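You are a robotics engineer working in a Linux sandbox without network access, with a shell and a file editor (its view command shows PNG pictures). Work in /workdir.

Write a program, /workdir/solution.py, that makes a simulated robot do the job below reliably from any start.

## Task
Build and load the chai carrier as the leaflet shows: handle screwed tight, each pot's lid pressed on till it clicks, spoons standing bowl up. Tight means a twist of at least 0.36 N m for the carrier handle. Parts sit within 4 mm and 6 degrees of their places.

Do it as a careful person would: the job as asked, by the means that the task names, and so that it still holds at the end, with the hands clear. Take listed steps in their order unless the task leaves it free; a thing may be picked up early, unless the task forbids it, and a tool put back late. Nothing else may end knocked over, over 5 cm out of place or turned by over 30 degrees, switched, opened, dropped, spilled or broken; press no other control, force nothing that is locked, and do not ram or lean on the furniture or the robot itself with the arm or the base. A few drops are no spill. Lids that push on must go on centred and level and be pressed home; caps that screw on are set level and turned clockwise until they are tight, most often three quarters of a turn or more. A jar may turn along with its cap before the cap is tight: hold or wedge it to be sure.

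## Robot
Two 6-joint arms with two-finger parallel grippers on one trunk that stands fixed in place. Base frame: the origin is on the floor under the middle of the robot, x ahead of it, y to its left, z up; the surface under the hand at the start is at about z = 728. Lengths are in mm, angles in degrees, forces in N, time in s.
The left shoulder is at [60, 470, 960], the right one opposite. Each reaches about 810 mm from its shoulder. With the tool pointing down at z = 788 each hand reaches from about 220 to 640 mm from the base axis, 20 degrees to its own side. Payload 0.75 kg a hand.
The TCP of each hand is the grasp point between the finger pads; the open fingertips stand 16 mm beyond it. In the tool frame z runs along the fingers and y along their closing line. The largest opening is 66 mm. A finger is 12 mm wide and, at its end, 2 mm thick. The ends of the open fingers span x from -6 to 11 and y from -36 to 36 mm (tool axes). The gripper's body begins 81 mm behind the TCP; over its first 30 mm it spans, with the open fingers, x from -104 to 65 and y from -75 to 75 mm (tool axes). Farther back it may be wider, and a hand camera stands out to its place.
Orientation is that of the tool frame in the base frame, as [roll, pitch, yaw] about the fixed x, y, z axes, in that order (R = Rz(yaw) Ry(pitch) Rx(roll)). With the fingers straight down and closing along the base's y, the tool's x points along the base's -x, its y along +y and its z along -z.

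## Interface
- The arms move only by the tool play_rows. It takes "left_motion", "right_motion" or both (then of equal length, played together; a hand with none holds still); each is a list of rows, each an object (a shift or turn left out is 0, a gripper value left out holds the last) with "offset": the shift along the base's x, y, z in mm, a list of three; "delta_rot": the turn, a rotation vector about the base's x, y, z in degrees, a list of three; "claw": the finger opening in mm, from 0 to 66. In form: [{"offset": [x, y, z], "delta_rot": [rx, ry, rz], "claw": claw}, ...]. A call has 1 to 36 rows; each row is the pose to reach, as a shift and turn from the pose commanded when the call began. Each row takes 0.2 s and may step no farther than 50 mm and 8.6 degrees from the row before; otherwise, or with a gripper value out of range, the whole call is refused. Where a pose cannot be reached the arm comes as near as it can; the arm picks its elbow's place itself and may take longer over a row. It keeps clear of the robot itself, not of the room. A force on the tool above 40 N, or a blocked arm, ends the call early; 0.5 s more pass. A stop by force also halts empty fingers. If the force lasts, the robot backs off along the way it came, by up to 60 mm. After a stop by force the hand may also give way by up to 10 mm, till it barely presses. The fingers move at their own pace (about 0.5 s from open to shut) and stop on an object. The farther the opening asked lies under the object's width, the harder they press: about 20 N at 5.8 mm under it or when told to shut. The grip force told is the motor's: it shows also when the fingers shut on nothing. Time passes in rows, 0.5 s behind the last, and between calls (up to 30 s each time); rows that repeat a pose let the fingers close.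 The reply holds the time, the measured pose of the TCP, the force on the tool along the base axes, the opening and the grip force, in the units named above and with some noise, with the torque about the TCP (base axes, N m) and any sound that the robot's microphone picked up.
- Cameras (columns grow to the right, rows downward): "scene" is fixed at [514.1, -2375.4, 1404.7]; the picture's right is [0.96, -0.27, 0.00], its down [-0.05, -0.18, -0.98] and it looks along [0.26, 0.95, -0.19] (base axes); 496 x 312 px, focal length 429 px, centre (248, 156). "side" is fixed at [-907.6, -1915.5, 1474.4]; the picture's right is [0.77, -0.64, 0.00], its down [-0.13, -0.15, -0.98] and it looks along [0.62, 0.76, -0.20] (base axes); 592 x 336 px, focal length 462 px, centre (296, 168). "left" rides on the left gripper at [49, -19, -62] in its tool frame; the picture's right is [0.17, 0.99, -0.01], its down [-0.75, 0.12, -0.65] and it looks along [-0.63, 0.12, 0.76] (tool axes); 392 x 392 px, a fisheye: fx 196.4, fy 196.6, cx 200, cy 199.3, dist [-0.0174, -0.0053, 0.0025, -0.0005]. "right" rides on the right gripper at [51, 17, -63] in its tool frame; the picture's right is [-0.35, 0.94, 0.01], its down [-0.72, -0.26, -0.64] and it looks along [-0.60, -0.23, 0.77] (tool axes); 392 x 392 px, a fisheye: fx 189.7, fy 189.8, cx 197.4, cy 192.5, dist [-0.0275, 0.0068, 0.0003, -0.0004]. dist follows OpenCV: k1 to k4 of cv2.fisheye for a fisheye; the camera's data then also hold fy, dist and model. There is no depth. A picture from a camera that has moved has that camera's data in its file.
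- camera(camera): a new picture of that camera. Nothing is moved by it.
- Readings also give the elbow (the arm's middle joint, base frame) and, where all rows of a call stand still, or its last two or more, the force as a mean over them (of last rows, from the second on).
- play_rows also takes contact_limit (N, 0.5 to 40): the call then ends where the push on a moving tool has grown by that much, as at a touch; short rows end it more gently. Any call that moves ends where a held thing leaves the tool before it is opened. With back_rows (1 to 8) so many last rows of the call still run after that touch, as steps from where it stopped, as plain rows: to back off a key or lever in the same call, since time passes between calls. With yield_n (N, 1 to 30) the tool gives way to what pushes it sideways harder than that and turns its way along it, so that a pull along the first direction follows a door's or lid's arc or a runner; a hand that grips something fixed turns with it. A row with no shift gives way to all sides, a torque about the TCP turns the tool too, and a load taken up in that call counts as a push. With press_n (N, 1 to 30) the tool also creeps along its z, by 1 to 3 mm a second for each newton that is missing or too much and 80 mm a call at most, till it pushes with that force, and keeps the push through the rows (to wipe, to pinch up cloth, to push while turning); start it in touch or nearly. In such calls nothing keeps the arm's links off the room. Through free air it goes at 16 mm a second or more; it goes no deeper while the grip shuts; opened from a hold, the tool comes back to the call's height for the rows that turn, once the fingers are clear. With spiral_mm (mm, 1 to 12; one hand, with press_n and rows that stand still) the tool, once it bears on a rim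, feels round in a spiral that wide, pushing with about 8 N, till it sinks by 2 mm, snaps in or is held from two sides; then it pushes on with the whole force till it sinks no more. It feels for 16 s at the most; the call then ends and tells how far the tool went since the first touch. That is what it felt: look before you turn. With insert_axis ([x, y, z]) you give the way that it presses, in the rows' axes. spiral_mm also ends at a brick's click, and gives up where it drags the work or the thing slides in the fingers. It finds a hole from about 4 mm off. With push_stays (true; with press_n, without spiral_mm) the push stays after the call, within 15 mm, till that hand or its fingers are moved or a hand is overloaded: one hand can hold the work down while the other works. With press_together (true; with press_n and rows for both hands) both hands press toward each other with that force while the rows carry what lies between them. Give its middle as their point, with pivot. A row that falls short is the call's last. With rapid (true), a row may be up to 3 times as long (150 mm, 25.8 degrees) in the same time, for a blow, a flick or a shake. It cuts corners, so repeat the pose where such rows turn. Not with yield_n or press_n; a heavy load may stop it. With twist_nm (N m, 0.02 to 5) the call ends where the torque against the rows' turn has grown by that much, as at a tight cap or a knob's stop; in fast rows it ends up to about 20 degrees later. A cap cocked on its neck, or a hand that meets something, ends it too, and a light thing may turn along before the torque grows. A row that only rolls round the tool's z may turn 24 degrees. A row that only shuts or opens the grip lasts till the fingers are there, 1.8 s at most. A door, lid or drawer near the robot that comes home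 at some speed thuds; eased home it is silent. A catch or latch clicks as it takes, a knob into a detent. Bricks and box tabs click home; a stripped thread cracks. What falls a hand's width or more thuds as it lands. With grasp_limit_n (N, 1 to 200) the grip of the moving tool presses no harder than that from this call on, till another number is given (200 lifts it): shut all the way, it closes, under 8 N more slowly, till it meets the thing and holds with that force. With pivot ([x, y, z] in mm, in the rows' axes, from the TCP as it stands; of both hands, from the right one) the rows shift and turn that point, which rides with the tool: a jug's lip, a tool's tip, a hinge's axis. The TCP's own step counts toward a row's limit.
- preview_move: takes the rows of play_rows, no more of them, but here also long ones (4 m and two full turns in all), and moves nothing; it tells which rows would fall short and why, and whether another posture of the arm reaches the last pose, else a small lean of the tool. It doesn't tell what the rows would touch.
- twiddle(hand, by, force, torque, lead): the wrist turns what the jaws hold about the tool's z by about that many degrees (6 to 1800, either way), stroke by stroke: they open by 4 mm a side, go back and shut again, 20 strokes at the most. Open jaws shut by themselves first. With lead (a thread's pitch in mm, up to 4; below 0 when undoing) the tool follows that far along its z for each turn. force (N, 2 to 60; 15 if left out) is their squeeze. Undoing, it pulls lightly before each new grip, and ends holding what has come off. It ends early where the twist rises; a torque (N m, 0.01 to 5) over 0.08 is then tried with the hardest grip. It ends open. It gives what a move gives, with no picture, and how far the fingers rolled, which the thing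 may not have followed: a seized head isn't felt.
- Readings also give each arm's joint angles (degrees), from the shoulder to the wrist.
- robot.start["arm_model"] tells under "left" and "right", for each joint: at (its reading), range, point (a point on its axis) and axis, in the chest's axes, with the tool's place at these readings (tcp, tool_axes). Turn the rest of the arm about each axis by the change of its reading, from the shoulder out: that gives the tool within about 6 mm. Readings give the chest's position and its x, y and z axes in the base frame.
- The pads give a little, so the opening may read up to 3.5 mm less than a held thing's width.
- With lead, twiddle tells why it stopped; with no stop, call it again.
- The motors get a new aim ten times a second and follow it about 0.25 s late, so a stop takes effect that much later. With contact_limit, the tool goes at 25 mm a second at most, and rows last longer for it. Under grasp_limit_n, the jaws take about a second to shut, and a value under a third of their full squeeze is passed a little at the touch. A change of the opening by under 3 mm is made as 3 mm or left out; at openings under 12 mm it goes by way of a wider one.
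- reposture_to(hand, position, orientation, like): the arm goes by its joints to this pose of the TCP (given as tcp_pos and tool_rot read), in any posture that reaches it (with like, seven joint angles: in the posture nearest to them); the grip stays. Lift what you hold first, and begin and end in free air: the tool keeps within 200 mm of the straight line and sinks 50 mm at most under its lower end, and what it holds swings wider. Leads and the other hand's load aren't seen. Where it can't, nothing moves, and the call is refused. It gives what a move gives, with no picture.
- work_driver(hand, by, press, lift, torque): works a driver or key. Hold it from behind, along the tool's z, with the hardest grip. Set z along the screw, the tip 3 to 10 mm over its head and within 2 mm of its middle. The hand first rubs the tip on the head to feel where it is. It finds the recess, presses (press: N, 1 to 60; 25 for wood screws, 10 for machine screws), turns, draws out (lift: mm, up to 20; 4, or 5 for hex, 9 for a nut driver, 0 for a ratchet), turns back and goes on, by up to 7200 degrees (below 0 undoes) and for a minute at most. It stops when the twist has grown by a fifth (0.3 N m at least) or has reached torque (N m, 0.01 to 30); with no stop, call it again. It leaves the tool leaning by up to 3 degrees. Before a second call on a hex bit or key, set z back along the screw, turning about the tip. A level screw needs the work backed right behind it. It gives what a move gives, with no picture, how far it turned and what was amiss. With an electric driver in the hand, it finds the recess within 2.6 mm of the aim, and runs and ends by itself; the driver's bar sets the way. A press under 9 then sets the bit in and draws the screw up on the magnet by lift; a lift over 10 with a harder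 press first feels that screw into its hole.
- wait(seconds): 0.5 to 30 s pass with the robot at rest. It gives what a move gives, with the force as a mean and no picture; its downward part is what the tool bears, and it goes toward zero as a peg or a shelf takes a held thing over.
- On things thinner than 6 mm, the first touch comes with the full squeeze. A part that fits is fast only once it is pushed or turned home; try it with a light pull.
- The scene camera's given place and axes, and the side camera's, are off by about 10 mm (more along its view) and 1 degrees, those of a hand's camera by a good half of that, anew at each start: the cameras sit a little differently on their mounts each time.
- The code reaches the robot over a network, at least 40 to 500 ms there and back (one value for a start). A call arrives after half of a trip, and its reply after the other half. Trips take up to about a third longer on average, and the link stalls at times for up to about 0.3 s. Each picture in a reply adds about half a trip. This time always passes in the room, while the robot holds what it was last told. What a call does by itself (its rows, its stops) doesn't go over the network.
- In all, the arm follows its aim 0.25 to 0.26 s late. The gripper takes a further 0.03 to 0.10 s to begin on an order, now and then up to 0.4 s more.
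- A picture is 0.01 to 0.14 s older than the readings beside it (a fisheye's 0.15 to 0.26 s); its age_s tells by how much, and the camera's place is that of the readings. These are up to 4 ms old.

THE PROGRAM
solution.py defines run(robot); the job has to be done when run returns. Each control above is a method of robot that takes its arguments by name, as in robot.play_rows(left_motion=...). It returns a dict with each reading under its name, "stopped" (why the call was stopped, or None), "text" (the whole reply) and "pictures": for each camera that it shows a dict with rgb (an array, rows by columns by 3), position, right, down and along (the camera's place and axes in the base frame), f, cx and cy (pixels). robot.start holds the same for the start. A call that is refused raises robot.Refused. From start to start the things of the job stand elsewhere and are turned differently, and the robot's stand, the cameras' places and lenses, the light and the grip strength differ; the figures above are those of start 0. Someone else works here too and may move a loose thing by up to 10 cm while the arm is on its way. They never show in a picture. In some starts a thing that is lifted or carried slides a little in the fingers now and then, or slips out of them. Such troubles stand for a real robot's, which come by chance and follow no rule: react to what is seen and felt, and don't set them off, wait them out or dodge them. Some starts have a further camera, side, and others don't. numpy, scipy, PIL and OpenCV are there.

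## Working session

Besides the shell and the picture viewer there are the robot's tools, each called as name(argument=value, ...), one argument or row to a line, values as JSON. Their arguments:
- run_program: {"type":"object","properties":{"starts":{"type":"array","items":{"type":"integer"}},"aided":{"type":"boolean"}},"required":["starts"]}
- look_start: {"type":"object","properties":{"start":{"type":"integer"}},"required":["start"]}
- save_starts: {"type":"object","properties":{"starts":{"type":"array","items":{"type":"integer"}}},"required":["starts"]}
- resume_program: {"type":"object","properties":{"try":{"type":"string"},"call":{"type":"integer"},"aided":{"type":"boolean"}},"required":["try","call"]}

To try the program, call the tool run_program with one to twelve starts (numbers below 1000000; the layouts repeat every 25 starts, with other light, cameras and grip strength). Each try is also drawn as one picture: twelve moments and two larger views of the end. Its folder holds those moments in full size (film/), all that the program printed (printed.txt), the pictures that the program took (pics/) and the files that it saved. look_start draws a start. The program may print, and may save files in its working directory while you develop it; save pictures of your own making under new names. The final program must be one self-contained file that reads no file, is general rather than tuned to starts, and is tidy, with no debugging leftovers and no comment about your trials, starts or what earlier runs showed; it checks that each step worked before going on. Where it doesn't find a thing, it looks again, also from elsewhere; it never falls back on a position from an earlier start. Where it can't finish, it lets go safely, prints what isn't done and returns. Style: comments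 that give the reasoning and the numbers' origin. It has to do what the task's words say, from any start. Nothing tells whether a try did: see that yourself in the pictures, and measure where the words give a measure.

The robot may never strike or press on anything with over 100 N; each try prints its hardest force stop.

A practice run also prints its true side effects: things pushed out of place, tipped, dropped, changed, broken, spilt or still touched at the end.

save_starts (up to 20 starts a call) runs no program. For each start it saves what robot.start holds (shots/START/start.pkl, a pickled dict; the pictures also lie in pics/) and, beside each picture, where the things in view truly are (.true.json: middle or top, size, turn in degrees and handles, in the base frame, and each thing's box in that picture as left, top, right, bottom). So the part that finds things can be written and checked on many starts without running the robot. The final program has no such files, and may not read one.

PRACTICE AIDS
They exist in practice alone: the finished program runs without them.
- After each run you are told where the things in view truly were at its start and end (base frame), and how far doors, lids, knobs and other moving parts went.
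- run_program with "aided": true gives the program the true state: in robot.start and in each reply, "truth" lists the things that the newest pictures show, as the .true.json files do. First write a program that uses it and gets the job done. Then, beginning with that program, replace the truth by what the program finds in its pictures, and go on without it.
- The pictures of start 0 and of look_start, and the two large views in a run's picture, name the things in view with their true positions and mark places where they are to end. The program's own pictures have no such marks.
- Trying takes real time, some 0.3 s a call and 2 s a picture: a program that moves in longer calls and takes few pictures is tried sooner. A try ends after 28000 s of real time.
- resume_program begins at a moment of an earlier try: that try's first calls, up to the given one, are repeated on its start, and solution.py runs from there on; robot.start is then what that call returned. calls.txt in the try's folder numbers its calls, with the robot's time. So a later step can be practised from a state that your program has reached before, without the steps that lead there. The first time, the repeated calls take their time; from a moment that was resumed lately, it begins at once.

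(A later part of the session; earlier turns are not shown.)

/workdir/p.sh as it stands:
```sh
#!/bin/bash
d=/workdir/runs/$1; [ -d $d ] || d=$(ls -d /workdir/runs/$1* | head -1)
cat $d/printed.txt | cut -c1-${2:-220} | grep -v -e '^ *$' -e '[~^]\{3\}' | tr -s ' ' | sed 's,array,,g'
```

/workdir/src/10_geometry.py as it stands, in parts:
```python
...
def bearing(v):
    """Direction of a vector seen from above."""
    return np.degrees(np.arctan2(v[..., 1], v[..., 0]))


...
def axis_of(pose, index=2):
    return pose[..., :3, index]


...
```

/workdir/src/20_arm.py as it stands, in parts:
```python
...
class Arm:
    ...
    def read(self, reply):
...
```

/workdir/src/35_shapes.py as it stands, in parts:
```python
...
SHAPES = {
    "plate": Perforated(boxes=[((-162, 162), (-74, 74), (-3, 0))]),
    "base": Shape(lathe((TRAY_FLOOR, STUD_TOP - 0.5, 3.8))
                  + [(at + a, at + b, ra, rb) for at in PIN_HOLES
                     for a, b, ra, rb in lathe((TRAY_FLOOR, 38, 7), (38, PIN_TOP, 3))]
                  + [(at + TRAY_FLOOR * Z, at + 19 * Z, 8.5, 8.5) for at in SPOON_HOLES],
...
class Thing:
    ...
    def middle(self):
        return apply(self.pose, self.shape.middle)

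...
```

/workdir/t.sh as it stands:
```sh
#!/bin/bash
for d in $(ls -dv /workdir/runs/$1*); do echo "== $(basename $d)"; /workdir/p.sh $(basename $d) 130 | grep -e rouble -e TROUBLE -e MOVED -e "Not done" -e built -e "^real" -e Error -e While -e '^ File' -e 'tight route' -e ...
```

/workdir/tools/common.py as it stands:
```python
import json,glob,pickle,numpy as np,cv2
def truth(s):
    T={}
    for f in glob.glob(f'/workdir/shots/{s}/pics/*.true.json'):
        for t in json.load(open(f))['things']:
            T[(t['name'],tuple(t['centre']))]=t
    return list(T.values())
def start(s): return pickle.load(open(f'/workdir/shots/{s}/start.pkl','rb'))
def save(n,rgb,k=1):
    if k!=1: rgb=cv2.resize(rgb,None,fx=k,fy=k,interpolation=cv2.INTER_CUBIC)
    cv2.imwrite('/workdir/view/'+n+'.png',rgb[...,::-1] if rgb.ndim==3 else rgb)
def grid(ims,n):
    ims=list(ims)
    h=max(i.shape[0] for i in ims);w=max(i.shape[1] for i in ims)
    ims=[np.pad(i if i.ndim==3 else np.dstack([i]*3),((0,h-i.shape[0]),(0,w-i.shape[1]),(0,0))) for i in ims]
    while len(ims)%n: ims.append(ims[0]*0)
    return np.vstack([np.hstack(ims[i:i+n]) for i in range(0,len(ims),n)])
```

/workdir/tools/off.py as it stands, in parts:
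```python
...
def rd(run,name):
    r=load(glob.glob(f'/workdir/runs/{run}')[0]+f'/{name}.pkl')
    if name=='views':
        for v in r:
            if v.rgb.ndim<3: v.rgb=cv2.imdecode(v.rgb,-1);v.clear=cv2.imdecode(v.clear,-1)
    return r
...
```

run_program(
  starts=[212,213,214,215,216,217,218,219,220,221,914,893],
  aided=true,
)

```text
start 212: the program ran to its end; ended at 1641 s after 876 calls; force stops 0; side effects: none; picture: runs/064_start212/film.png
truly, at the start (base frame, mm): carrier base middle [555.0, 8.0, 748.0], turned -80.0 degrees; spacer sleeve middle [431.0, -396.0, 737.0], turned -127.0 degrees; ring plate middle [360.0, -7.0, 737.0], turned 99.0 degrees; cutting glass middle [330.0, 217.0, 762.0], turned 150.0 degrees; cutting glass middle [357.0, 328.0, 762.0], turned 14.0 degrees; cutting glass middle [434.0, 241.0, 762.0], turned -159.0 degrees; cutting glass middle [250.0, 322.0, 762.0], turned -171.0 degrees; cutting glass middle [472.0, 321.0, 762.0], turned 152.0 degrees; cutting glass middle [557.0, 275.0, 762.0], turned -164.0 degrees; white sugar pot middle [362.0, -448.0, 755.0], turned 66.0 degrees; green fennel pot middle [443.0, -285.0, 755.0], turned -156.0 degrees; stirring spoon middle [359.0, -290.0, 786.0], turned -71.0 degrees; stirring spoon middle [373.0, -332.0, 786.0], turned -87.0 degrees; carrier handle middle [545.0, -282.0, 731.0], turned 121.0 degrees; white pot lid middle [624.0, -203.0, 733.0], turned 176.0 degrees; green pot lid middle [584.0, -362.0, 733.0], turned -99.0 degrees
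truly, at the end (base frame, mm): carrier base middle [538.0, 9.0, 748.0], turned -84.0 degrees; ring plate middle [539.0, 8.0, 760.0], turned 97.0 degrees; cutting glass middle [584.0, -37.0, 767.0], turned -164.0 degrees; cutting glass middle [562.0, 141.0, 767.0], turned -9.0 degrees; cutting glass middle [506.0, -47.0, 767.0], turned 141.0 degrees; cutting glass middle [483.0, 129.0, 767.0], turned 76.0 degrees; cutting glass middle [493.0, 53.0, 767.0], turned -97.0 degrees; cutting glass middle [571.0, 63.0, 767.0], turned 33.0 degrees; white sugar pot middle [593.0, -113.0, 760.0], turned 121.0 degrees; green fennel pot middle [513.0, -125.0, 760.0], turned -169.0 degrees; stirring spoon middle [483.0, 3.0, 785.0], turned 11.0 degrees; stirring spoon middle [595.0, 14.0, 785.0], turned -68.0 degrees; carrier handle middle [538.0, 9.0, 832.0], turned -173.0 degrees; white pot lid middle [593.0, -113.0, 799.0], turned -148.0 degrees; green pot lid middle [513.0, -125.0, 799.0], turned -34.0 degrees; spoon block middle [354.0, -282.0, 738.0], turned -71.0 degrees

start 213: the program ran to its end; ended at 1733 s after 943 calls; force stops 0; side effects: none; picture: runs/064_start213/film.png
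truly, at the start (base frame, mm): carrier base middle [613.0, -72.0, 757.0], turned -88.0 degrees; spacer sleeve middle [532.0, -438.0, 746.0], turned -170.0 degrees; ring plate middle [414.0, -65.0, 747.0], turned 93.0 degrees; cutting glass middle [464.0, -344.0, 772.0], turned -84.0 degrees; cutting glass middle [379.0, 260.0, 772.0], turned -111.0 degrees; cutting glass middle [587.0, 151.0, 772.0], turned -74.0 degrees; cutting glass middle [483.0, 257.0, 772.0], turned -91.0 degrees; cutting glass middle [758.0, 284.0, 772.0], turned 18.0 degrees; cutting glass middle [389.0, 162.0, 772.0], turned -13.0 degrees; white sugar pot middle [537.0, -308.0, 764.0], turned -169.0 degrees; green fennel pot middle [493.0, 167.0, 764.0], turned 142.0 degrees; stirring spoon middle [390.0, -358.0, 795.0], turned -109.0 degrees; stirring spoon middle [388.0, -400.0, 795.0], turned 18.0 degrees; carrier handle middle [328.0, -359.0, 743.0], turned 159.0 degrees; white pot lid middle [613.0, -431.0, 743.0], turned -111.0 degrees; green pot lid middle [698.0, -289.0, 743.0], turned -38.0 degrees
truly, at the end (base frame, mm): carrier base middle [609.0, -66.0, 757.0], turned -90.0 degrees; spacer sleeve middle [610.0, -66.0, 751.0], turned 175.0 degrees; ring plate middle [610.0, -66.0, 770.0], turned 91.0 degrees; cutting glass middle [650.0, -114.0, 777.0], turned -172.0 degrees; cutting glass middle [568.0, -17.0, 777.0], turned 81.0 degrees; cutting glass middle [648.0, -16.0, 777.0], turned 177.0 degrees; cutting glass middle [648.0, 61.0, 777.0], turned -99.0 degrees; cutting glass middle [569.0, 62.0, 777.0], turned 10.0 degrees; cutting glass middle [569.0, -116.0, 777.0], turned -72.0 degrees; white sugar pot middle [650.0, -194.0, 769.0], turned -139.0 degrees;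 green fennel pot middle [571.0, -195.0, 769.0], turned -102.0 degrees; stirring spoon middle [669.0, -63.0, 794.0], turned 71.0 degrees; stirring spoon middle [551.0, -65.0, 794.0], turned 25.0 degrees; carrier handle middle [609.0, -66.0, 842.0], turned -147.0 degrees; white pot lid middle [650.0, -194.0, 809.0], turned -89.0 degrees; green pot lid middle [571.0, -195.0, 809.0], turned 63.0 degrees

start 214: the program ran to its end; ended at 638 s after 248 calls; force stops 0; side effects: none; picture: runs/064_start214/film.png
truly, at the start (base frame, mm): carrier base middle [567.0, 1.0, 749.0], turned -63.0 degrees; spacer sleeve middle [645.0, -403.0, 738.0], turned 68.0 degrees; ring plate middle [375.0, -47.0, 738.0], turned -70.0 degrees; cutting glass middle [521.0, -382.0, 764.0], turned -159.0 degrees; cutting glass middle [294.0, 250.0, 764.0], turned -129.0 degrees; cutting glass middle [623.0, 258.0, 764.0], turned 19.0 degrees; cutting glass middle [546.0, -271.0, 764.0], turned -155.0 degrees; cutting glass middle [500.0, 265.0, 764.0], turned 49.0 degrees; cutting glass middle [301.0, 169.0, 764.0], turned -8.0 degrees; white sugar pot middle [372.0, 244.0, 756.0], turned -65.0 degrees; green fennel pot middle [556.0, 341.0, 756.0], turned 108.0 degrees; stirring spoon middle [399.0, -323.0, 787.0], turned -92.0 degrees; stirring spoon middle [407.0, -367.0, 787.0], turned 164.0 degrees; carrier handle middle [396.0, -466.0, 733.0], turned -114.0 degrees; white pot lid middle [716.0, -340.0, 734.0], turned 99.0 degrees; green pot lid middle [670.0, -231.0, 734.0], turned -135.0 degrees
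truly, at the end (base frame, mm): carrier base middle [567.0, 1.0, 749.0], turned -63.0 degrees; spacer sleeve middle [645.0, -403.0, 738.0], turned 68.0 degrees; ring plate middle [375.0, -47.0, 738.0], turned -70.0 degrees; cutting glass middle [521.0, -382.0, 764.0], turned -159.0 degrees; cutting glass middle [294.0, 250.0, 764.0], turned -129.0 degrees; cutting glass middle [623.0, 258.0, 764.0], turned 19.0 degrees; cutting glass middle [546.0, -271.0, 764.0], turned -155.0 degrees; cutting glass middle [500.0, 265.0, 764.0], turned 49.0 degrees; cutting glass middle [301.0, 169.0, 764.0], turned -8.0 degrees; white sugar pot middle [372.0, 244.0, 756.0], turned -65.0 degrees; green fennel pot middle [556.0, 341.0, 756.0], turned 108.0 degrees; stirring spoon middle [399.0, -323.0, 787.0], turned -92.0 degrees; stirring spoon middle [407.0, -367.0, 787.0], turned 164.0 degrees; carrier handle middle [396.0, -466.0, 733.0], turned -114.0 degrees; white pot lid middle [716.0, -340.0, 734.0], turned 99.0 degrees; green pot lid middle [670.0, -231.0, 734.0], turned -135.0 degrees

start 215: the program ran to its end; ended at 1768 s after 996 calls; force stops 1, the hardest at 40 N; side effects: none; picture: runs/064_start215/film.png
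truly, at the start (base frame, mm): carrier base middle [566.0, -26.0, 751.0], turned -81.0 degrees; spacer sleeve middle [318.0, -329.0, 740.0], turned -174.0 degrees; ring plate middle [393.0, -46.0, 741.0], turned -81.0 degrees; cutting glass middle [550.0, -244.0, 766.0], turned -111.0 degrees; cutting glass middle [341.0, 325.0, 766.0], turned 64.0 degrees; cutting glass middle [456.0, 175.0, 766.0], turned -10.0 degrees; cutting glass middle [467.0, 296.0, 766.0], turned 129.0 degrees; cutting glass middle [526.0, 239.0, 766.0], turned -13.0 degrees; cutting glass middle [650.0, -239.0, 766.0], turned 42.0 degrees; white sugar pot middle [335.0, 175.0, 758.0], turned 19.0 degrees; green fennel pot middle [664.0, 340.0, 758.0], turned -117.0 degrees; stirring spoon middle [398.0, -319.0, 789.0], turned -108.0 degrees; stirring spoon middle [409.0, -362.0, 789.0], turned -97.0 degrees; carrier handle middle [481.0, -391.0, 735.0], turned 134.0 degrees; white pot lid middle [642.0, -351.0, 737.0], turned -150.0 degrees; green pot lid middle [739.0, -298.0, 737.0], turned 26.0 degrees
truly, at the end (base frame, mm): carrier base middle [556.0, -30.0, 751.0], turned -84.0 degrees; ring plate middle [555.0, -30.0, 764.0], turned -84.0 degrees; cutting glass middle [598.0, -75.0, 771.0], turned 54.0 degrees; cutting glass middle [500.0, 92.0, 771.0], turned -29.0 degrees; cutting glass middle [589.0, 25.0, 771.0], turned -143.0 degrees; cutting glass middle [579.0, 101.0, 771.0], turned 93.0 degrees; cutting glass middle [509.0, 14.0, 771.0], turned -128.0 degrees; cutting glass middle [521.0, -85.0, 771.0], turned 98.0 degrees; white sugar pot middle [609.0, -153.0, 763.0], turned 64.0 degrees; green fennel pot middle [528.0, -161.0, 763.0], turned 157.0 degrees; carrier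 handle middle [556.0, -30.0, 836.0], turned -164.0 degrees; white pot lid middle [609.0, -153.0, 803.0], turned -137.0 degrees; green pot lid middle [528.0, -161.0, 803.0], turned 131.0 degrees; spoon block middle [399.0, -312.0, 741.0], turned -77.0 degrees; blue tiffin tin middle [510.0, -506.0, 747.0], turned -6.0 degrees; spoon rest middle [405.0, -624.0, 732.0], turned -136.0 degrees

start 216: the program ran to its end; ended at 1714 s after 917 calls; force stops 0; side effects: none; picture: runs/064_start216/film.png
truly, at the start (base frame, mm): carrier base middle [544.0, 133.0, 762.0], turned -86.0 degrees; spacer sleeve middle [568.0, -253.0, 750.0], turned 34.0 degrees; ring plate middle [330.0, 95.0, 751.0], turned 94.0 degrees; cutting glass middle [504.0, -177.0, 776.0], turned -75.0 degrees; cutting glass middle [388.0, 333.0, 776.0], turned 11.0 degrees; cutting glass middle [383.0, 441.0, 776.0], turned 88.0 degrees; cutting glass middle [274.0, 360.0, 776.0], turned -62.0 degrees; cutting glass middle [624.0, 402.0, 776.0], turned -37.0 degrees; cutting glass middle [589.0, -105.0, 776.0], turned 14.0 degrees; white sugar pot middle [505.0, 340.0, 768.0], turned -94.0 degrees; green fennel pot middle [494.0, 448.0, 768.0], turned 167.0 degrees; stirring spoon middle [354.0, -178.0, 800.0], turned -77.0 degrees; stirring spoon middle [367.0, -220.0, 800.0], turned -14.0 degrees; carrier handle middle [386.0, -283.0, 745.0], turned -67.0 degrees; white pot lid middle [429.0, -152.0, 747.0], turned -137.0 degrees; green pot lid middle [674.0, -218.0, 747.0], turned 66.0 degrees
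truly, at the end (base frame, mm): carrier base middle [529.0, 126.0, 762.0], turned -84.0 degrees; spacer sleeve middle [529.0, 126.0, 755.0], turned -8.0 degrees; ring plate middle [529.0, 126.0, 774.0], turned -84.0 degrees; cutting glass middle [572.0, 81.0, 781.0], turned -71.0 degrees; cutting glass middle [562.0, 181.0, 781.0], turned 138.0 degrees; cutting glass middle [475.0, 249.0, 781.0], turned -35.0 degrees; cutting glass middle [482.0, 172.0, 781.0], turned 121.0 degrees; cutting glass middle [554.0, 258.0, 781.0], turned -80.0 degrees; cutting glass middle [495.0, 72.0, 781.0], turned 46.0 degrees; white sugar pot middle [582.0, 3.0, 773.0], turned -108.0 degrees; green fennel pot middle [502.0, -5.0, 773.0], turned 81.0 degrees; stirring spoon middle [589.0, 134.0, 799.0], turned -92.0 degrees; stirring spoon middle [468.0, 121.0, 799.0], turned 8.0 degrees; carrier handle middle [529.0, 126.0, 846.0], turned -177.0 degrees; white pot lid middle [582.0, 3.0, 813.0], turned -89.0 degrees; green pot lid middle [502.0, -5.0, 813.0], turned 42.0 degrees

start 217: the program ran to its end; ended at 1535 s after 911 calls; force stops 0; side effects: none; picture: runs/064_start217/film.png
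truly, at the start (base frame, mm): carrier base middle [556.0, 44.0, 747.0], turned -93.0 degrees; spacer sleeve middle [368.0, -404.0, 736.0], turned 89.0 degrees; ring plate middle [372.0, 23.0, 736.0], turned -88.0 degrees; cutting glass middle [493.0, -358.0, 761.0], turned -33.0 degrees; cutting glass middle [336.0, 348.0, 761.0], turned -64.0 degrees; cutting glass middle [438.0, 237.0, 761.0], turned 177.0 degrees; cutting glass middle [461.0, 359.0, 761.0], turned -6.0 degrees; cutting glass middle [609.0, 266.0, 761.0], turned 24.0 degrees; cutting glass middle [353.0, 247.0, 761.0], turned -168.0 degrees; white sugar pot middle [599.0, 355.0, 754.0], turned -66.0 degrees; green fennel pot middle [611.0, -354.0, 754.0], turned 70.0 degrees; stirring spoon middle [363.0, -253.0, 785.0], turned -164.0 degrees; stirring spoon middle [360.0, -292.0, 785.0], turned -6.0 degrees; carrier handle middle [589.0, -228.0, 730.0], turned 31.0 degrees; white pot lid middle [456.0, -234.0, 732.0], turned 99.0 degrees; green pot lid middle [683.0, -306.0, 732.0], turned -102.0 degrees
truly, at the end (base frame, mm): carrier base middle [542.0, 41.0, 747.0], turned -93.0 degrees; ring plate middle [542.0, 40.0, 759.0], turned -92.0 degrees; cutting glass middle [581.0, -10.0, 766.0], turned -106.0 degrees; cutting glass middle [506.0, 170.0, 766.0], turned -176.0 degrees; cutting glass middle [584.0, 88.0, 766.0], turned -55.0 degrees; cutting glass middle [586.0, 167.0, 766.0], turned -48.0 degrees; cutting glass middle [500.0, -6.0, 766.0], turned 83.0 degrees; cutting glass middle [504.0, 91.0, 766.0], turned 19.0 degrees; white sugar pot middle [577.0, -89.0, 759.0], turned -119.0 degrees; green fennel pot middle [496.0, -86.0, 759.0], turned 136.0 degrees; stirring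 spoon middle [487.0, 43.0, 784.0], turned 165.0 degrees; stirring spoon middle [603.0, 36.0, 784.0], turned -53.0 degrees; carrier handle middle [542.0, 41.0, 831.0], turned 157.0 degrees; white pot lid middle [577.0, -89.0, 798.0], turned 85.0 degrees; green pot lid middle [496.0, -86.0, 798.0], turned 7.0 degrees; blue tiffin tin middle [444.0, -468.0, 743.0], turned -11.0 degrees

start 218: the program ran to its end; ended at 1683 s after 960 calls; force stops 0; side effects: none; picture: runs/064_start218/film.png
truly, at the start (base frame, mm): carrier base middle [580.0, 32.0, 744.0], turned -85.0 degrees; spacer sleeve middle [411.0, -413.0, 733.0], turned 144.0 degrees; ring plate middle [374.0, -6.0, 733.0], turned 96.0 degrees; cutting glass middle [653.0, 348.0, 759.0], turned -4.0 degrees; cutting glass middle [412.0, 342.0, 759.0], turned -95.0 degrees; cutting glass middle [540.0, 244.0, 759.0], turned 48.0 degrees; cutting glass middle [643.0, -357.0, 759.0], turned 131.0 degrees; cutting glass middle [295.0, 302.0, 759.0], turned -30.0 degrees; cutting glass middle [641.0, -198.0, 759.0], turned 23.0 degrees; white sugar pot middle [295.0, 205.0, 751.0], turned -172.0 degrees; green fennel pot middle [457.0, 272.0, 751.0], turned 157.0 degrees; stirring spoon middle [404.0, -296.0, 782.0], turned -73.0 degrees; stirring spoon middle [415.0, -337.0, 782.0], turned 23.0 degrees; carrier handle middle [543.0, -209.0, 728.0], turned -118.0 degrees; white pot lid middle [566.0, -378.0, 729.0], turned -50.0 degrees; green pot lid middle [717.0, -245.0, 729.0], turned -6.0 degrees
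truly, at the end (base frame, mm): carrier base middle [577.0, 34.0, 744.0], turned -86.0 degrees; spacer sleeve middle [577.0, 33.0, 738.0], turned 121.0 degrees; ring plate middle [577.0, 34.0, 756.0], turned 94.0 degrees; cutting glass middle [527.0, 160.0, 764.0], turned -130.0 degrees; cutting glass middle [606.0, 166.0, 764.0], turned -130.0 degrees; cutting glass middle [612.0, 88.0, 764.0], turned 42.0 degrees; cutting glass middle [619.0, -13.0, 764.0], turned -107.0 degrees; cutting glass middle [533.0, 82.0, 764.0], turned 165.0 degrees; cutting glass middle [539.0, -19.0, 764.0], turned 57.0 degrees; white sugar pot middle [625.0, -91.0, 756.0], turned -70.0 degrees; green fennel pot middle [544.0, -95.0, 756.0], turned 90.0 degrees; stirring spoon middle [636.0, 37.0, 781.0], turned 115.0 degrees; stirring spoon middle [521.0, 29.0, 781.0], turned -26.0 degrees; carrier handle middle [577.0, 34.0, 828.0], turned -176.0 degrees; white pot lid middle [625.0, -91.0, 795.0], turned -26.0 degrees; green pot lid middle [544.0, -95.0, 795.0], turned 127.0 degrees

start 219: the program ran to its end; ended at 1663 s after 922 calls; force stops 0; side effects: none; picture: runs/064_start219/film.png
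truly, at the start (base frame, mm): carrier base middle [569.0, 105.0, 751.0], turned -95.0 degrees; spacer sleeve middle [420.0, -238.0, 740.0], turned 127.0 degrees; ring plate middle [369.0, 122.0, 741.0], turned -93.0 degrees; cutting glass middle [731.0, 310.0, 766.0], turned -52.0 degrees; cutting glass middle [434.0, 418.0, 766.0], turned -110.0 degrees; cutting glass middle [537.0, 321.0, 766.0], turned -83.0 degrees; cutting glass middle [516.0, 400.0, 766.0], turned -165.0 degrees; cutting glass middle [362.0, 349.0, 766.0], turned -117.0 degrees; cutting glass middle [358.0, -162.0, 766.0], turned -16.0 degrees; white sugar pot middle [612.0, -135.0, 758.0], turned -22.0 degrees; green fennel pot middle [642.0, 364.0, 758.0], turned 102.0 degrees; stirring spoon middle [276.0, -191.0, 789.0], turned 179.0 degrees; stirring spoon middle [270.0, -232.0, 789.0], turned -61.0 degrees; carrier handle middle [542.0, -268.0, 737.0], turned 152.0 degrees; white pot lid middle [609.0, -257.0, 737.0], turned -19.0 degrees; green pot lid middle [433.0, -118.0, 737.0], turned 8.0 degrees
truly, at the end (base frame, mm): carrier base middle [575.0, 107.0, 751.0], turned -90.0 degrees; spacer sleeve middle [575.0, 107.0, 745.0], turned -164.0 degrees; ring plate middle [574.0, 108.0, 764.0], turned 90.0 degrees; cutting glass middle [536.0, 236.0, 771.0], turned 137.0 degrees; cutting glass middle [614.0, 235.0, 771.0], turned -160.0 degrees; cutting glass middle [536.0, 60.0, 771.0], turned -101.0 degrees; cutting glass middle [535.0, 158.0, 771.0], turned -15.0 degrees; cutting glass middle [613.0, 158.0, 771.0], turned -27.0 degrees; cutting glass middle [614.0, 55.0, 771.0], turned -46.0 degrees; white sugar pot middle [614.0, -21.0, 763.0], turned 47.0 degrees; green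 fennel pot middle [532.0, -20.0, 763.0], turned 18.0 degrees; stirring spoon middle [517.0, 108.0, 788.0], turned -3.0 degrees; stirring spoon middle [635.0, 110.0, 788.0], turned -80.0 degrees; carrier handle middle [575.0, 107.0, 836.0], turned -170.0 degrees; white pot lid middle [614.0, -21.0, 803.0], turned 20.0 degrees; green pot lid middle [532.0, -20.0, 803.0], turned 6.0 degrees

start 220: the program ran to its end; ended at 2008 s after 1252 calls; force stops 4, the hardest at 53 N; side effects: none; picture: runs/064_start220/film.png
truly, at the start (base frame, mm): carrier base middle [592.0, -99.0, 758.0], turned -91.0 degrees; spacer sleeve middle [677.0, -355.0, 747.0], turned -56.0 degrees; ring plate middle [405.0, -137.0, 747.0], turned -94.0 degrees; cutting glass middle [380.0, 138.0, 772.0], turned -8.0 degrees; cutting glass middle [395.0, 245.0, 772.0], turned -136.0 degrees; cutting glass middle [580.0, -492.0, 772.0], turned -1.0 degrees; cutting glass middle [522.0, 261.0, 772.0], turned 24.0 degrees; cutting glass middle [614.0, -379.0, 772.0], turned -39.0 degrees; cutting glass middle [594.0, 113.0, 772.0], turned 138.0 degrees; white sugar pot middle [677.0, 223.0, 765.0], turned 165.0 degrees; green fennel pot middle [455.0, 122.0, 765.0], turned -161.0 degrees; stirring spoon middle [423.0, -414.0, 796.0], turned -131.0 degrees; stirring spoon middle [423.0, -460.0, 796.0], turned -169.0 degrees; carrier handle middle [383.0, -388.0, 745.0], turned -39.0 degrees; white pot lid middle [663.0, -450.0, 743.0], turned -120.0 degrees; green pot lid middle [531.0, -378.0, 743.0], turned -82.0 degrees
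truly, at the end (base frame, mm): carrier base middle [579.0, -107.0, 758.0], turned -95.0 degrees; ring plate middle [579.0, -107.0, 770.0], turned 85.0 degrees; cutting glass middle [544.0, -54.0, 777.0], turned -86.0 degrees; cutting glass middle [550.0, 24.0, 777.0], turned -141.0 degrees; cutting glass middle [614.0, -159.0, 777.0], turned -59.0 degrees; cutting glass middle [629.0, 18.0, 777.0], turned 9.0 degrees; cutting glass middle [535.0, -151.0, 777.0], turned 56.0 degrees; cutting glass middle [624.0, -62.0, 777.0], turned 114.0 degrees; white sugar pot middle [608.0, -239.0, 770.0], turned 102.0 degrees; green fennel pot middle [527.0, -232.0, 770.0], turned 149.0 degrees; stirring spoon middle [423.0, -414.0, 796.0], turned -131.0 degrees; stirring spoon middle [423.0, -460.0, 796.0], turned -169.0 degrees; carrier handle middle [579.0, -107.0, 842.0], turned 22.0 degrees; white pot lid middle [608.0, -239.0, 809.0], turned -108.0 degrees; green pot lid middle [532.0, -429.0, 743.0], turned -100.0 degrees; spoon block middle [422.0, -406.0, 748.0], turned -89.0 degrees

start 221: the program ran to its end; ended at 900 s after 456 calls; force stops 0; side effects: none; picture: runs/064_start221/film.png
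truly, at the start (base frame, mm): carrier base middle [597.0, 51.0, 762.0], turned -100.0 degrees; spacer sleeve middle [294.0, -342.0, 751.0], turned 95.0 degrees; ring plate middle [403.0, 78.0, 752.0], turned 64.0 degrees; cutting glass middle [430.0, 331.0, 777.0], turned 120.0 degrees; cutting glass middle [357.0, 427.0, 777.0], turned -55.0 degrees; cutting glass middle [623.0, 264.0, 777.0], turned 84.0 degrees; cutting glass middle [498.0, 412.0, 777.0], turned -165.0 degrees; cutting glass middle [782.0, 246.0, 777.0], turned -82.0 degrees; cutting glass middle [731.0, 365.0, 777.0], turned -8.0 degrees; white sugar pot middle [517.0, -176.0, 769.0], turned -17.0 degrees; green fennel pot middle [440.0, -208.0, 769.0], turned 58.0 degrees; stirring spoon middle [316.0, -185.0, 800.0], turned -97.0 degrees; stirring spoon middle [310.0, -228.0, 800.0], turned 22.0 degrees; carrier handle middle [440.0, -280.0, 746.0], turned 87.0 degrees; white pot lid middle [616.0, -209.0, 748.0], turned -35.0 degrees; green pot lid middle [656.0, -322.0, 748.0], turned 5.0 degrees
truly, at the end (base frame, mm): carrier base middle [595.0, 51.0, 762.0], turned -100.0 degrees; spacer sleeve middle [596.0, 51.0, 756.0], turned -122.0 degrees; ring plate middle [596.0, 51.0, 775.0], turned 81.0 degrees; cutting glass middle [430.0, 331.0, 777.0], turned 120.0 degrees; cutting glass middle [357.0, 427.0, 777.0], turned -55.0 degrees; cutting glass middle [623.0, 264.0, 777.0], turned 84.0 degrees; cutting glass middle [498.0, 412.0, 777.0], turned -165.0 degrees; cutting glass middle [782.0, 246.0, 777.0], turned -82.0 degrees; cutting glass middle [731.0, 365.0, 777.0], turned -8.0 degrees; white sugar pot middle [517.0, -176.0, 769.0], turned -17.0 degrees; green fennel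 pot middle [440.0, -208.0, 769.0], turned 58.0 degrees; stirring spoon middle [316.0, -185.0, 800.0], turned -97.0 degrees; stirring spoon middle [310.0, -228.0, 800.0], turned 22.0 degrees; carrier handle middle [440.0, -280.0, 746.0], turned 87.0 degrees; white pot lid middle [616.0, -209.0, 748.0], turned -35.0 degrees; green pot lid middle [656.0, -322.0, 748.0], turned 5.0 degrees

start 914: the program ran to its end; ended at 1600 s after 908 calls; force stops 0; side effects: none; picture: runs/064_start914/film.png
truly, at the start (base frame, mm): carrier base middle [531.0, 147.0, 753.0], turned -63.0 degrees; spacer sleeve middle [610.0, -257.0, 742.0], turned 68.0 degrees; ring plate middle [340.0, 99.0, 743.0], turned -70.0 degrees; cutting glass middle [486.0, -237.0, 768.0], turned -159.0 degrees; cutting glass middle [259.0, 396.0, 768.0], turned -129.0 degrees; cutting glass middle [587.0, 404.0, 768.0], turned 20.0 degrees; cutting glass middle [511.0, -125.0, 768.0], turned -155.0 degrees; cutting glass middle [465.0, 411.0, 768.0], turned 49.0 degrees; cutting glass middle [266.0, 315.0, 768.0], turned -8.0 degrees; white sugar pot middle [337.0, 390.0, 760.0], turned -65.0 degrees; green fennel pot middle [521.0, 487.0, 760.0], turned 108.0 degrees; stirring spoon middle [364.0, -177.0, 791.0], turned -92.0 degrees; stirring spoon middle [372.0, -221.0, 791.0], turned 164.0 degrees; carrier handle middle [361.0, -320.0, 737.0], turned -114.0 degrees; white pot lid middle [681.0, -194.0, 739.0], turned 99.0 degrees; green pot lid middle [634.0, -85.0, 739.0], turned -135.0 degrees
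truly, at the end (base frame, mm): carrier base middle [510.0, 148.0, 753.0], turned -64.0 degrees; spacer sleeve middle [510.0, 148.0, 747.0], turned -145.0 degrees; ring plate middle [510.0, 147.0, 766.0], turned 117.0 degrees; cutting glass middle [566.0, 120.0, 773.0], turned 168.0 degrees; cutting glass middle [450.0, 174.0, 773.0], turned 108.0 degrees; cutting glass middle [416.0, 243.0, 773.0], turned -83.0 degrees; cutting glass middle [496.0, 83.0, 773.0], turned 161.0 degrees; cutting glass middle [488.0, 279.0, 773.0], turned -5.0 degrees; cutting glass middle [524.0, 209.0, 773.0], turned 87.0 degrees; white sugar pot middle [602.0, 51.0, 765.0], turned 170.0 degrees; green fennel pot middle [531.0, 16.0, 765.0], turned 44.0 degrees; stirring spoon middle [565.0, 171.0, 790.0], turned -172.0 degrees; stirring spoon middle [460.0, 121.0, 790.0], turned -117.0 degrees; carrier handle middle [510.0, 148.0, 838.0], turned 151.0 degrees; white pot lid middle [602.0, 51.0, 805.0], turned 154.0 degrees; green pot lid middle [531.0, 16.0, 805.0], turned -8.0 degrees

start 893: the program ran to its end; ended at 1507 s after 929 calls; force stops 0; side effects: none; picture: runs/064_start893/film.png
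truly, at the start (base frame, mm): carrier base middle [580.0, 32.0, 763.0], turned -85.0 degrees; spacer sleeve middle [411.0, -413.0, 751.0], turned 144.0 degrees; ring plate middle [374.0, -6.0, 752.0], turned 96.0 degrees; cutting glass middle [653.0, 348.0, 777.0], turned -4.0 degrees; cutting glass middle [412.0, 342.0, 777.0], turned -95.0 degrees; cutting glass middle [540.0, 244.0, 777.0], turned 48.0 degrees; cutting glass middle [643.0, -357.0, 777.0], turned 131.0 degrees; cutting glass middle [295.0, 302.0, 777.0], turned -30.0 degrees; cutting glass middle [641.0, -198.0, 777.0], turned 23.0 degrees; white sugar pot middle [295.0, 205.0, 769.0], turned -172.0 degrees; green fennel pot middle [457.0, 272.0, 769.0], turned 157.0 degrees; stirring spoon middle [404.0, -296.0, 801.0], turned -73.0 degrees; stirring spoon middle [415.0, -337.0, 801.0], turned 23.0 degrees; carrier handle middle [543.0, -209.0, 746.0], turned -118.0 degrees; white pot lid middle [566.0, -378.0, 748.0], turned -50.0 degrees; green pot lid middle [717.0, -245.0, 748.0], turned -6.0 degrees
truly, at the end (base frame, mm): carrier base middle [559.0, 24.0, 763.0], turned -83.0 degrees; spacer sleeve middle [560.0, 24.0, 756.0], turned 134.0 degrees; ring plate middle [559.0, 24.0, 775.0], turned 97.0 degrees; cutting glass middle [502.0, 147.0, 782.0], turned -28.0 degrees; cutting glass middle [583.0, 157.0, 782.0], turned -127.0 degrees; cutting glass middle [592.0, 78.0, 782.0], turned -84.0 degrees; cutting glass middle [605.0, -21.0, 782.0], turned -130.0 degrees; cutting glass middle [511.0, 70.0, 782.0], turned 167.0 degrees; cutting glass middle [525.0, -30.0, 782.0], turned 50.0 degrees; white sugar pot middle [614.0, -97.0, 774.0], turned -14.0 degrees; green fennel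 pot middle [536.0, -106.0, 774.0], turned -123.0 degrees; stirring spoon middle [614.0, 29.0, 800.0], turned 106.0 degrees; stirring spoon middle [500.0, 16.0, 800.0], turned -16.0 degrees; carrier handle middle [559.0, 24.0, 847.0], turned -174.0 degrees; white pot lid middle [614.0, -97.0, 814.0], turned -13.0 degrees; green pot lid middle [536.0, -106.0, 814.0], turned 119.0 degrees
```

```bash
cd /workdir && ./t.sh 064 12; grep -c missing runs/064*/printed.txt | tr '\n' ' ' | sed 's,runs/064_start,,g;s,/printed.txt,,g'
```

```text
== 064_start212
[65/28] !!MOVED cutting glass [357.0, 328.0, 762.0] [472.0, 321.0, 762.0] 0 hands [286, 718]
[529/91] !!MOVED cutting glass [472.0, 321.0, 762.0] [527.0, 308.0, 762.0] 0 hands [87, 780]
[530/91] !!MOVED cutting glass [527.0, 308.0, 762.0] [568.0, 298.0, 762.0] 0 hands [114, 781]
Trouble with glass 4 in its hole: the glass is not where it should be.
[531/92] TROUBLE Trouble at insert>fetch>pick>grasp>look_closely
The carrier is built and loaded.
real 2061 MB 415 cpu 154
== 064_start213
[668/108] !!MOVED green fennel pot [573.0, -18.0, 764.0] [571.0, -83.0, 764.0] 0 hands [584, 76]
Trouble with the green pot in its hole: the green pot is not where it should be.
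[669/109] TROUBLE Trouble at insert>fetch>pick>grasp>look_closely
The carrier is built and loaded.
real 2128 MB 442 cpu 133
== 064_start214
Trouble with the sleeve on the stud: no hand can get at the sleeve.
[84/38] TROUBLE Trouble at insert>fetch>pick>grasp>get_ready
Trouble with the sleeve on the stud: no hand can get at the sleeve.
[96/42] TROUBLE Trouble at insert>fetch>pick>grasp>get_ready
Trouble with the sleeve on the stud: no hand can get at the sleeve.
[147/63] TROUBLE Trouble at insert>fetch>pick>grasp>get_ready
Trouble with the sleeve on the stud: no hand can get at the sleeve.
[194/84] TROUBLE Trouble at insert>fetch>pick>grasp>get_ready
Trouble with the sleeve on the stud: no hand can get at the sleeve.
[245/105] TROUBLE Trouble at insert>fetch>pick>grasp>get_ready
Not done: the sleeve on the stud; the ring plate on the base; the carrier within reach; the handle screwed on tight; glass 1 in it
real 998 MB 395 cpu 298
== 064_start215
[424/70] robot says {'stopped': 'stopped in row 8 (left hand): the force on the tool passed its limit at 40 N (the readings are
Trouble with the handle screwed on tight: the fingers missed the handle's bar.
[430/70] TROUBLE Trouble at screw_on_handle
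[705/109] !!MOVED green fennel pot [346.0, 189.0, 758.0] [366.0, 247.0, 758.0] 0 hands [305, 107]
Trouble with the green pot in its hole: the green pot is not where it should be.
[706/110] TROUBLE Trouble at insert>fetch>pick>grasp>look_closely
The carrier is built and loaded.
real 2267 MB 526 cpu 161
== 064_start216
[87/38] !!MOVED spacer sleeve [568.0, -253.0, 750.0] [593.0, -184.0, 751.0] 0 hands [690, 96]
[88/38] !!MOVED spacer sleeve [593.0, -184.0, 751.0] [598.0, -168.0, 750.0] 0 hands [679, 111]
Trouble with the sleeve on the stud: the sleeve is not where it should be.
[89/39] TROUBLE Trouble at insert>fetch>pick>grasp>look_closely
[178/59] tight route 0.2
Trouble with the handle screwed on tight: the carrier is not where it was.
[250/76] TROUBLE Trouble at screw_on_handle>insert>hover
The carrier is built and loaded.
real 2134 MB 644 cpu 168
== 064_start217
Trouble with the near spoon in its hole: the spoon is not where it should be.
[783/130] TROUBLE Trouble at insert>fetch>pick>grasp>look_closely
The carrier is built and loaded.
real 1996 MB 741 cpu 158
== 064_start218
[875/141] robot says {'stopped': 'stopped in row 5 (right hand): the held thing left the tool; the commanded pose is now the me
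Trouble with the carrier and the plate's rest back in their places: the rest has slipped out of the fingers.
[875/141] TROUBLE Trouble at put_back>move_rest>pick>move>_devfollow>follow>play
The carrier is built and loaded.
real 2138 MB 526 cpu 153
== 064_start219
Trouble with the near spoon in its hole: the spoon is not where it should be.
[728/123] TROUBLE Trouble at insert>fetch>pick>grasp>look_closely
The carrier is built and loaded.
real 2010 MB 505 cpu 154
== 064_start220
[175/74] !!MOVED spacer sleeve [677.0, -355.0, 747.0] [582.0, -348.0, 747.0] 0 hands [837, 101]
Trouble with the sleeve on the stud: the sleeve is not where it should be.
[176/75] TROUBLE Trouble at insert>fetch>pick>grasp>look_closely
[784/151] !!MOVED green fennel pot [455.0, 123.0, 816.0] [532.0, 139.0, 755.0] 90 hands [414, 180]
[784/151] robot says {'stopped': 'stopped in row 5 (right hand): the held thing left the tool; the commanded pose is now the me
Trouble with the green pot in its hole: the green pot has slipped out of the fingers.
[784/151] TROUBLE Trouble at insert>hover>travel>_devfollow>follow>play
[896/170] robot says {'stopped': 'stopped in row 2 (right hand): the force on the tool passed its limit at 40 N (the readings a
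[898/170] robot says {'stopped': 'stopped in row 2 (right hand): the force on the tool passed its limit at 42 N (the readings a
[900/170] robot says {'stopped': 'stopped in row 3 (right hand): the force on the tool passed its limit at 40 N (the readings a
[902/170] robot says {'stopped': 'stopped in row 3 (right hand): the force on the tool passed its limit at 53 N (the readings a
Trouble with the green lid pressed on: the green lid does not click home.
== 064_start221
Trouble with the carrier within reach: no free way for the right arm.
[203/63] TROUBLE Trouble at bring_near>park>travel
Trouble with the carrier within reach: no free way for the right arm.
[230/71] TROUBLE Trouble at bring_near>park>travel
Trouble with the carrier within reach: no free way for the right arm.
[294/96] TROUBLE Trouble at bring_near>park>travel
Trouble with the carrier within reach: no free way for the right arm.
[359/121] TROUBLE Trouble at bring_near>park>travel
Trouble with the carrier within reach: no free way for the right arm.
[425/146] TROUBLE Trouble at bring_near>park>travel
Not done: the carrier within reach; the handle screwed on tight; glass 1 in its hole; glass 2 in its hole; glass 3 in its hole; gl
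real 1050 MB 506 cpu 140
== 064_start893
[436/75] !!MOVED cutting glass [643.0, -357.0, 777.0] [707.0, -368.0, 777.0] 0 hands [883, 107]
Trouble with glass 1 in its hole: the glass is not where it should be.
[437/76] TROUBLE Trouble at insert>fetch>pick>grasp>look_closely
The carrier is built and loaded.
real 1914 MB 515 cpu 147
== 064_start914
[217/65] tight route 0.14
Trouble with the handle screwed on tight: no hand can get at the handle.
[225/67] TROUBLE Trouble at screw_on_handle>insert>fetch>pick>grasp>get_ready
[539/90] !!MOVED white sugar pot [337.0, 390.0, 760.0] [401.0, 449.0, 760.0] 0 hands [161, 897]
Trouble with the white pot in its hole: the white pot is not where it should be.
[629/107] TROUBLE Trouble at insert>fetch>pick>grasp>look_closely
The carrier is built and loaded.
real 2119 MB 713 cpu 179
212:1 213:1 214:1 215:1 216:1 217:1 218:1 219:1 220:3 221:1 893:1 914:1 
```

```bash
cd /workdir && ./p.sh 064_start214 200 | head -14; ./p.sh 050_start189 200 2>/dev/null| grep -m3 PLAN; ./p.sh 051_start189 200 2>/dev/null| grep -m3 PLAN;  ./p.sh 064_start914 200 | grep -m3 PLAN; echo; ./p.sh 064_start221 200 | sed -n '/CHECKPOINT 2/,$p' | head -24; sed -n 1,76p src/55_survey.py
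```

```text
[47/20] calibration misfit [4.2 1.6 2.6 2.5 1.7 2.8 3.8 0.9 3.1 4.2 1.9 1.5 2. 1.5 0.9 2. 1.4 2.1 0.7 3.4]
[84/38] spoon [-22. 0. 6.] 1.21 0.9
[84/38] spoon [22. 0. 6.] 1.17 0.83
[84/38] spoon [-35.4 -23.4 6.6] 0.69 0.49
[84/38] spoon [ 80.3 -36.8 6.6] 0.35 0.25
[84/38] missing [] []
[84/38] CHECKPOINT 0 clock 168.6
[84/38] PLAN sleeve left True inf 0.02 0.12 [ 2.5 0. 29. ] [568. 1.7 724.8]
Trouble with the sleeve on the stud: no hand can get at the sleeve.
[84/38] TROUBLE Trouble at insert>fetch>pick>grasp>get_ready
[89/39] carrier 0.98 44 [-0.4 -0.8 -0. 0. 0. 0.7]
[96/42] looked again []
[96/42] PLAN sleeve left True inf 0.03 0.0 [ 2.5 0. 29. ] [567.2 1.7 724.8]
Trouble with the sleeve on the stud: no hand can get at the sleeve.
[84/38] PLAN sleeve right True 2.56 37.03 36.83 [-1.9 1.1 35.1] [568. 0.2 725.8]
[123/45] PLAN plate right True 3.18 14.0 14.0 [ -0. -43.6 2.7] [568.4 1.7 763.6]
[173/59] PLAN rest right True 1.49 16.01 16.0 [ 89. -24.1 19.3] [591.3 -81.5 721.4]
[84/38] PLAN sleeve right False 4.41 14.02 14.0 [ 1.5 -0.8 29.5] [313.5 88.7 742.8]
[102/42] PLAN sleeve left True 0.94 6.99 6.92 [-2.1 -0.4 29.3] [532.6 146.1 728.7]
[145/49] PLAN plate left True 2.29 22.0 22.0 [ 0. 44.2 2.2] [532.4 146.8 764.1]

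[187/59] CHECKPOINT 2 clock 364.3
[194/61] tow gap 23.58
[194/61] PLAN rest right True 2.1 12.01 12.0 [ 89. -28.3 18.3] [574.1 0.8 733.5]
[197/62] seen rest 2.11 [-1.3 0.2 0.3 0. 0. -0.2]
[200/62] at [-0.4 0.8 0.7 -0.3 -0.1 0. ]
[201/62] width 10.9 [ 1.3 1.2 0.8 -0.2 -0.1 0.1]
[203/63] hold rest 0.72 120 [ 1.7 -0.8 5.2 1.8 3.1 0.4] 10.9
Trouble with the carrier within reach: no free way for the right arm.
[203/63] TROUBLE Trouble at bring_near>park>travel
[205/64] hold rest 0.72 114 [ 0.6 -0.1 -1.4 -0.2 10.3 0.2] 10.9
[207/64] put [ 0.3 -0.1 -1.1]
[210/65] seen rest 2.14 [ 2.2 0.6 -0.6 -0. 0. -0.1]
[214/66] carrier 0.79 352 [-0.4 0.1 0.7 0.2 -0.1 0.3]
[220/69] looked again [('glass', ([788.8, 243.4, 775.5]), 135)]
[220/69] tow gap 23.17
[220/69] PLAN rest right True 2.45 12.0 12.0 [ 89. -28.3 18.3] [574.5 1.6 733.5]
[225/70] seen rest 2.02 [-0.6 -0.3 0.5 0. 0. -0.1]
[227/70] at [ 0.4 0.4 0.7 -0.2 -0.2 0.1]
[228/70] width 10.9 [ 1.2 0.5 0.7 -0.2 0. 0. ]
[230/71] hold rest 0.66 101 [ 0.3 -0.3 -0.3 -0.1 1.1 -0. ] 10.9
Trouble with the carrier within reach: no free way for the right arm.
[230/71] TROUBLE Trouble at bring_near>park>travel
[233/72] hold rest 0.73 101 [ 0.1 -0.3 0.8 0.2 0.3 -0.1] 10.9
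[235/72] put [-0.8 -0.2 -0.9]
# --------------------------------------------------------------------------------------
# Keeping track of the things.
# --------------------------------------------------------------------------------------
# What the job needs, the easiest to tell first, since each rules out its spot for the rest.
STOCK = {"plate": 1, "base": 1, "glass": 6, "block": 1, "green lid": 1, "white lid": 1,
         "green pot": 1, "white pot": 1, "handle": 1, "sleeve": 1, "spoon": 2}
CROSSWISE = np.arange(-135, -45, 1.2)  # the turns of what is laid out along the table
# Spots that each arm looks at on its side: ahead of the plate's rest and to the side of it,
# the least tilt of the hand, and how far it swings round from its straight way there.
SURVEY = [(170, 70, 25, 0), (300, 200, 25, -35), (350, 250, 30, 0), (320, 280, 25, 35), (300, 370, 20, 0),
          (150, 370, 10, 0), (160, 240, 15, 0), (10, 230, 5, 0), (0, 360, 5, 0)]


def survey(room, swing=0):
    """Pictures of the whole working area."""
    views = []
    for arm, sign in ((room.arms[-1], -1), (room.arms[0], 1)):
        for ahead, aside, tilt, more in SURVEY:
            views += room.look_at(arm, room.on_table([ahead], [aside * sign])[0], swing + more * sign, tilt)
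    return views


def region(room, ahead=(-200, 520), aside=(-620, 500)):
    """A grid that covers a part of the table, or all of it."""
    corners = room.on_table(ahead, aside)
    return level_grid(*np.c_[corners.min(0), corners.max(0)][:2])


def map_clutter(room, views):
    """What has no part in the job: two leaflets at the back, and to the right two bowls,
    beyond which stands a tiffin frame some 230 mm tall."""
    def around(kind, ahead, aside, count, yaws=None):
        return [Thing(kind, pose) for score, pose in
                guesses(kind, RESTS[kind][0], views, region(room, ahead, aside), room.table, count, yaws) if score > 0.15]

    bowls = around("bowl", (-50, 480), (-720, -340), 2)
    room.things += bowls + around("leaflet", (200, 620), (-400, 400), 1, room.facing + CROSSWISE) \
        + around("leaflet", (180, 720), (-1000, -300), 1, room.facing + CROSSWISE)
    beyond = apply(turn(2, room.facing), box((-60, 0, 60), [-130], (0, 60, 120, 180)))
    room.fixtures += [spheres(bowl.middle + beyond, 45) for bowl in bowls]


def take_stock(room, views, grid, ways=1):
    """Search the views for whatever is missing. Gives the names that stay missing."""
    for name, count in room.wanted.items():
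        lack = count - len(room.all(name))
        if lack and name == "spoon" and room.all("block"):
            room.things += standing_spoons(room.one("block"), views, room.table, room.resting(), lack)
            lack = (count - len(room.all(name))) * (ways > 1)
        if lack:
            room.things += search(name, views, grid, room.table, room.resting(), ways + (name == "handle"), lack,
                                  room.facing + CROSSWISE if name in ("plate", "base", "block", "rest") else None)
    return [name for name, count in room.wanted.items() if len(room.all(name)) < count]


def prepare(room):
    """Calibrate the arms and find the things, from other sides too if some are hidden."""
    room.things, room.fixtures = [], [DECK]
    plate, views = calibrate(room)
    room.things.append(Thing("plate", plate))
    lengthwise = room.things + search("base", views, patch(room.centre, 400), room.table, room.things)
    room.facing = np.mean([wrap(bearing(axis_of(thing.pose, 1)), 180) for thing in lengthwise])
    views = survey(room)
    map_clutter(room, views)
    for swing in (35, -35, None):
        missing = take_stock(room, views, region(room))
        note('missing', missing, stock_errors(room))  #DEV
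        if not missing or swing is None:
            break
        views += survey(room, swing)
    room.one("base")
    room.ground = ConvexHull(np.vstack([apply(thing.pose, thing.shape.corners)[:, :2]
                                        for thing in room.things if thing.name in STOCK])).equations
    room.floor = room.table
```

```bash
cd /workdir/tools && cat > x.py <<'E'
exec(open('off.py').read())
def get(run,k):
    _,room=rd(run,f'ck_{k}')
    for t in room.things: t.shape=SHAPES[t.kind]
    return room
for run in ('064_start214','064_start914','05*189'):
    room=get(run,0);print(run,getattr(room,'facing',0),[(t.name,t.middle.round(),round(bearing(axis_of(t.pose,0)))) for t in room.things if t.kind in('bowl','leaflet','sleeve')])
    T=[l[3]['truth'] for l in rd(run,'log') if 'truth' in l[3]]
    print({t['name']:(t['centre'],t['yaw']) for tt in T[:84] for t in tt if any(k in t['name'] for k in ('tiffin','leaf','rest'))})
room=get('064_start221',2);print(room.facing,[(t.name,t.middle.round(),round(bearing(axis_of(t.pose,0)))) for t in room.things if t.kind in('bowl','leaflet','glass')])
T=[l[3]['truth'] for l in rd('064_start221','log') if 'truth' in l[3]]
print({t['name']:(t['centre'],t['yaw']) for tt in T[:84] for t in tt if any(k in t['name'] for k in ('tiffin','leaf','rest'))})
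E
python3 x.py | sed 's/array//g' | tr -s ' '; sed -n '/^def get/,/return room/p' x.py >> off.py
```

```text
064_start214 23.6548009320112 [('bowl', ([ 539., -523., 747.]), 0), ('bowl', ([ 693., -471., 747.]), 0), ('leaflet', ([527., 24., 861.]), -62), ('leaflet', ([ 870., -588., 861.]), -77), ('sleeve', ([ 648., -404., 737.]), 0)]
{}
064_start914 23.629113227518744 [('bowl', ([ 503., -375., 750.]), 0), ('bowl', ([ 657., -323., 750.]), 0), ('leaflet', ([724., 137., 864.]), -69), ('leaflet', ([ 832., -441., 864.]), -78), ('sleeve', ([ 612., -257., 740.]), 0)]
{}
05*189 0 [('bowl', ([ 540., -521., 747.]), 0), ('bowl', ([ 692., -471., 747.]), 0), ('leaflet', ([758., -7., 862.]), -69), ('leaflet', ([ 870., -589., 862.]), -77), ('sleeve', ([ 647., -403., 739.]), 0)]
{}
-17.70419510737637 [('bowl', ([ 440., -384., 759.]), 0), ('bowl', ([ 586., -442., 759.]), 0), ('leaflet', ([778., -12., 874.]), -94), ('leaflet', ([ 712., -598., 874.]), -95), ('glass', ([739., 362., 775.]), 0), ('glass', ([506., 410., 775.]), 0), ('glass', ([437., 331., 775.]), 0), ('glass', ([631., 262., 776.]), 0), ('glass', ([789., 243., 776.]), 0), ('glass', ([364., 426., 776.]), 0)]
{}
```

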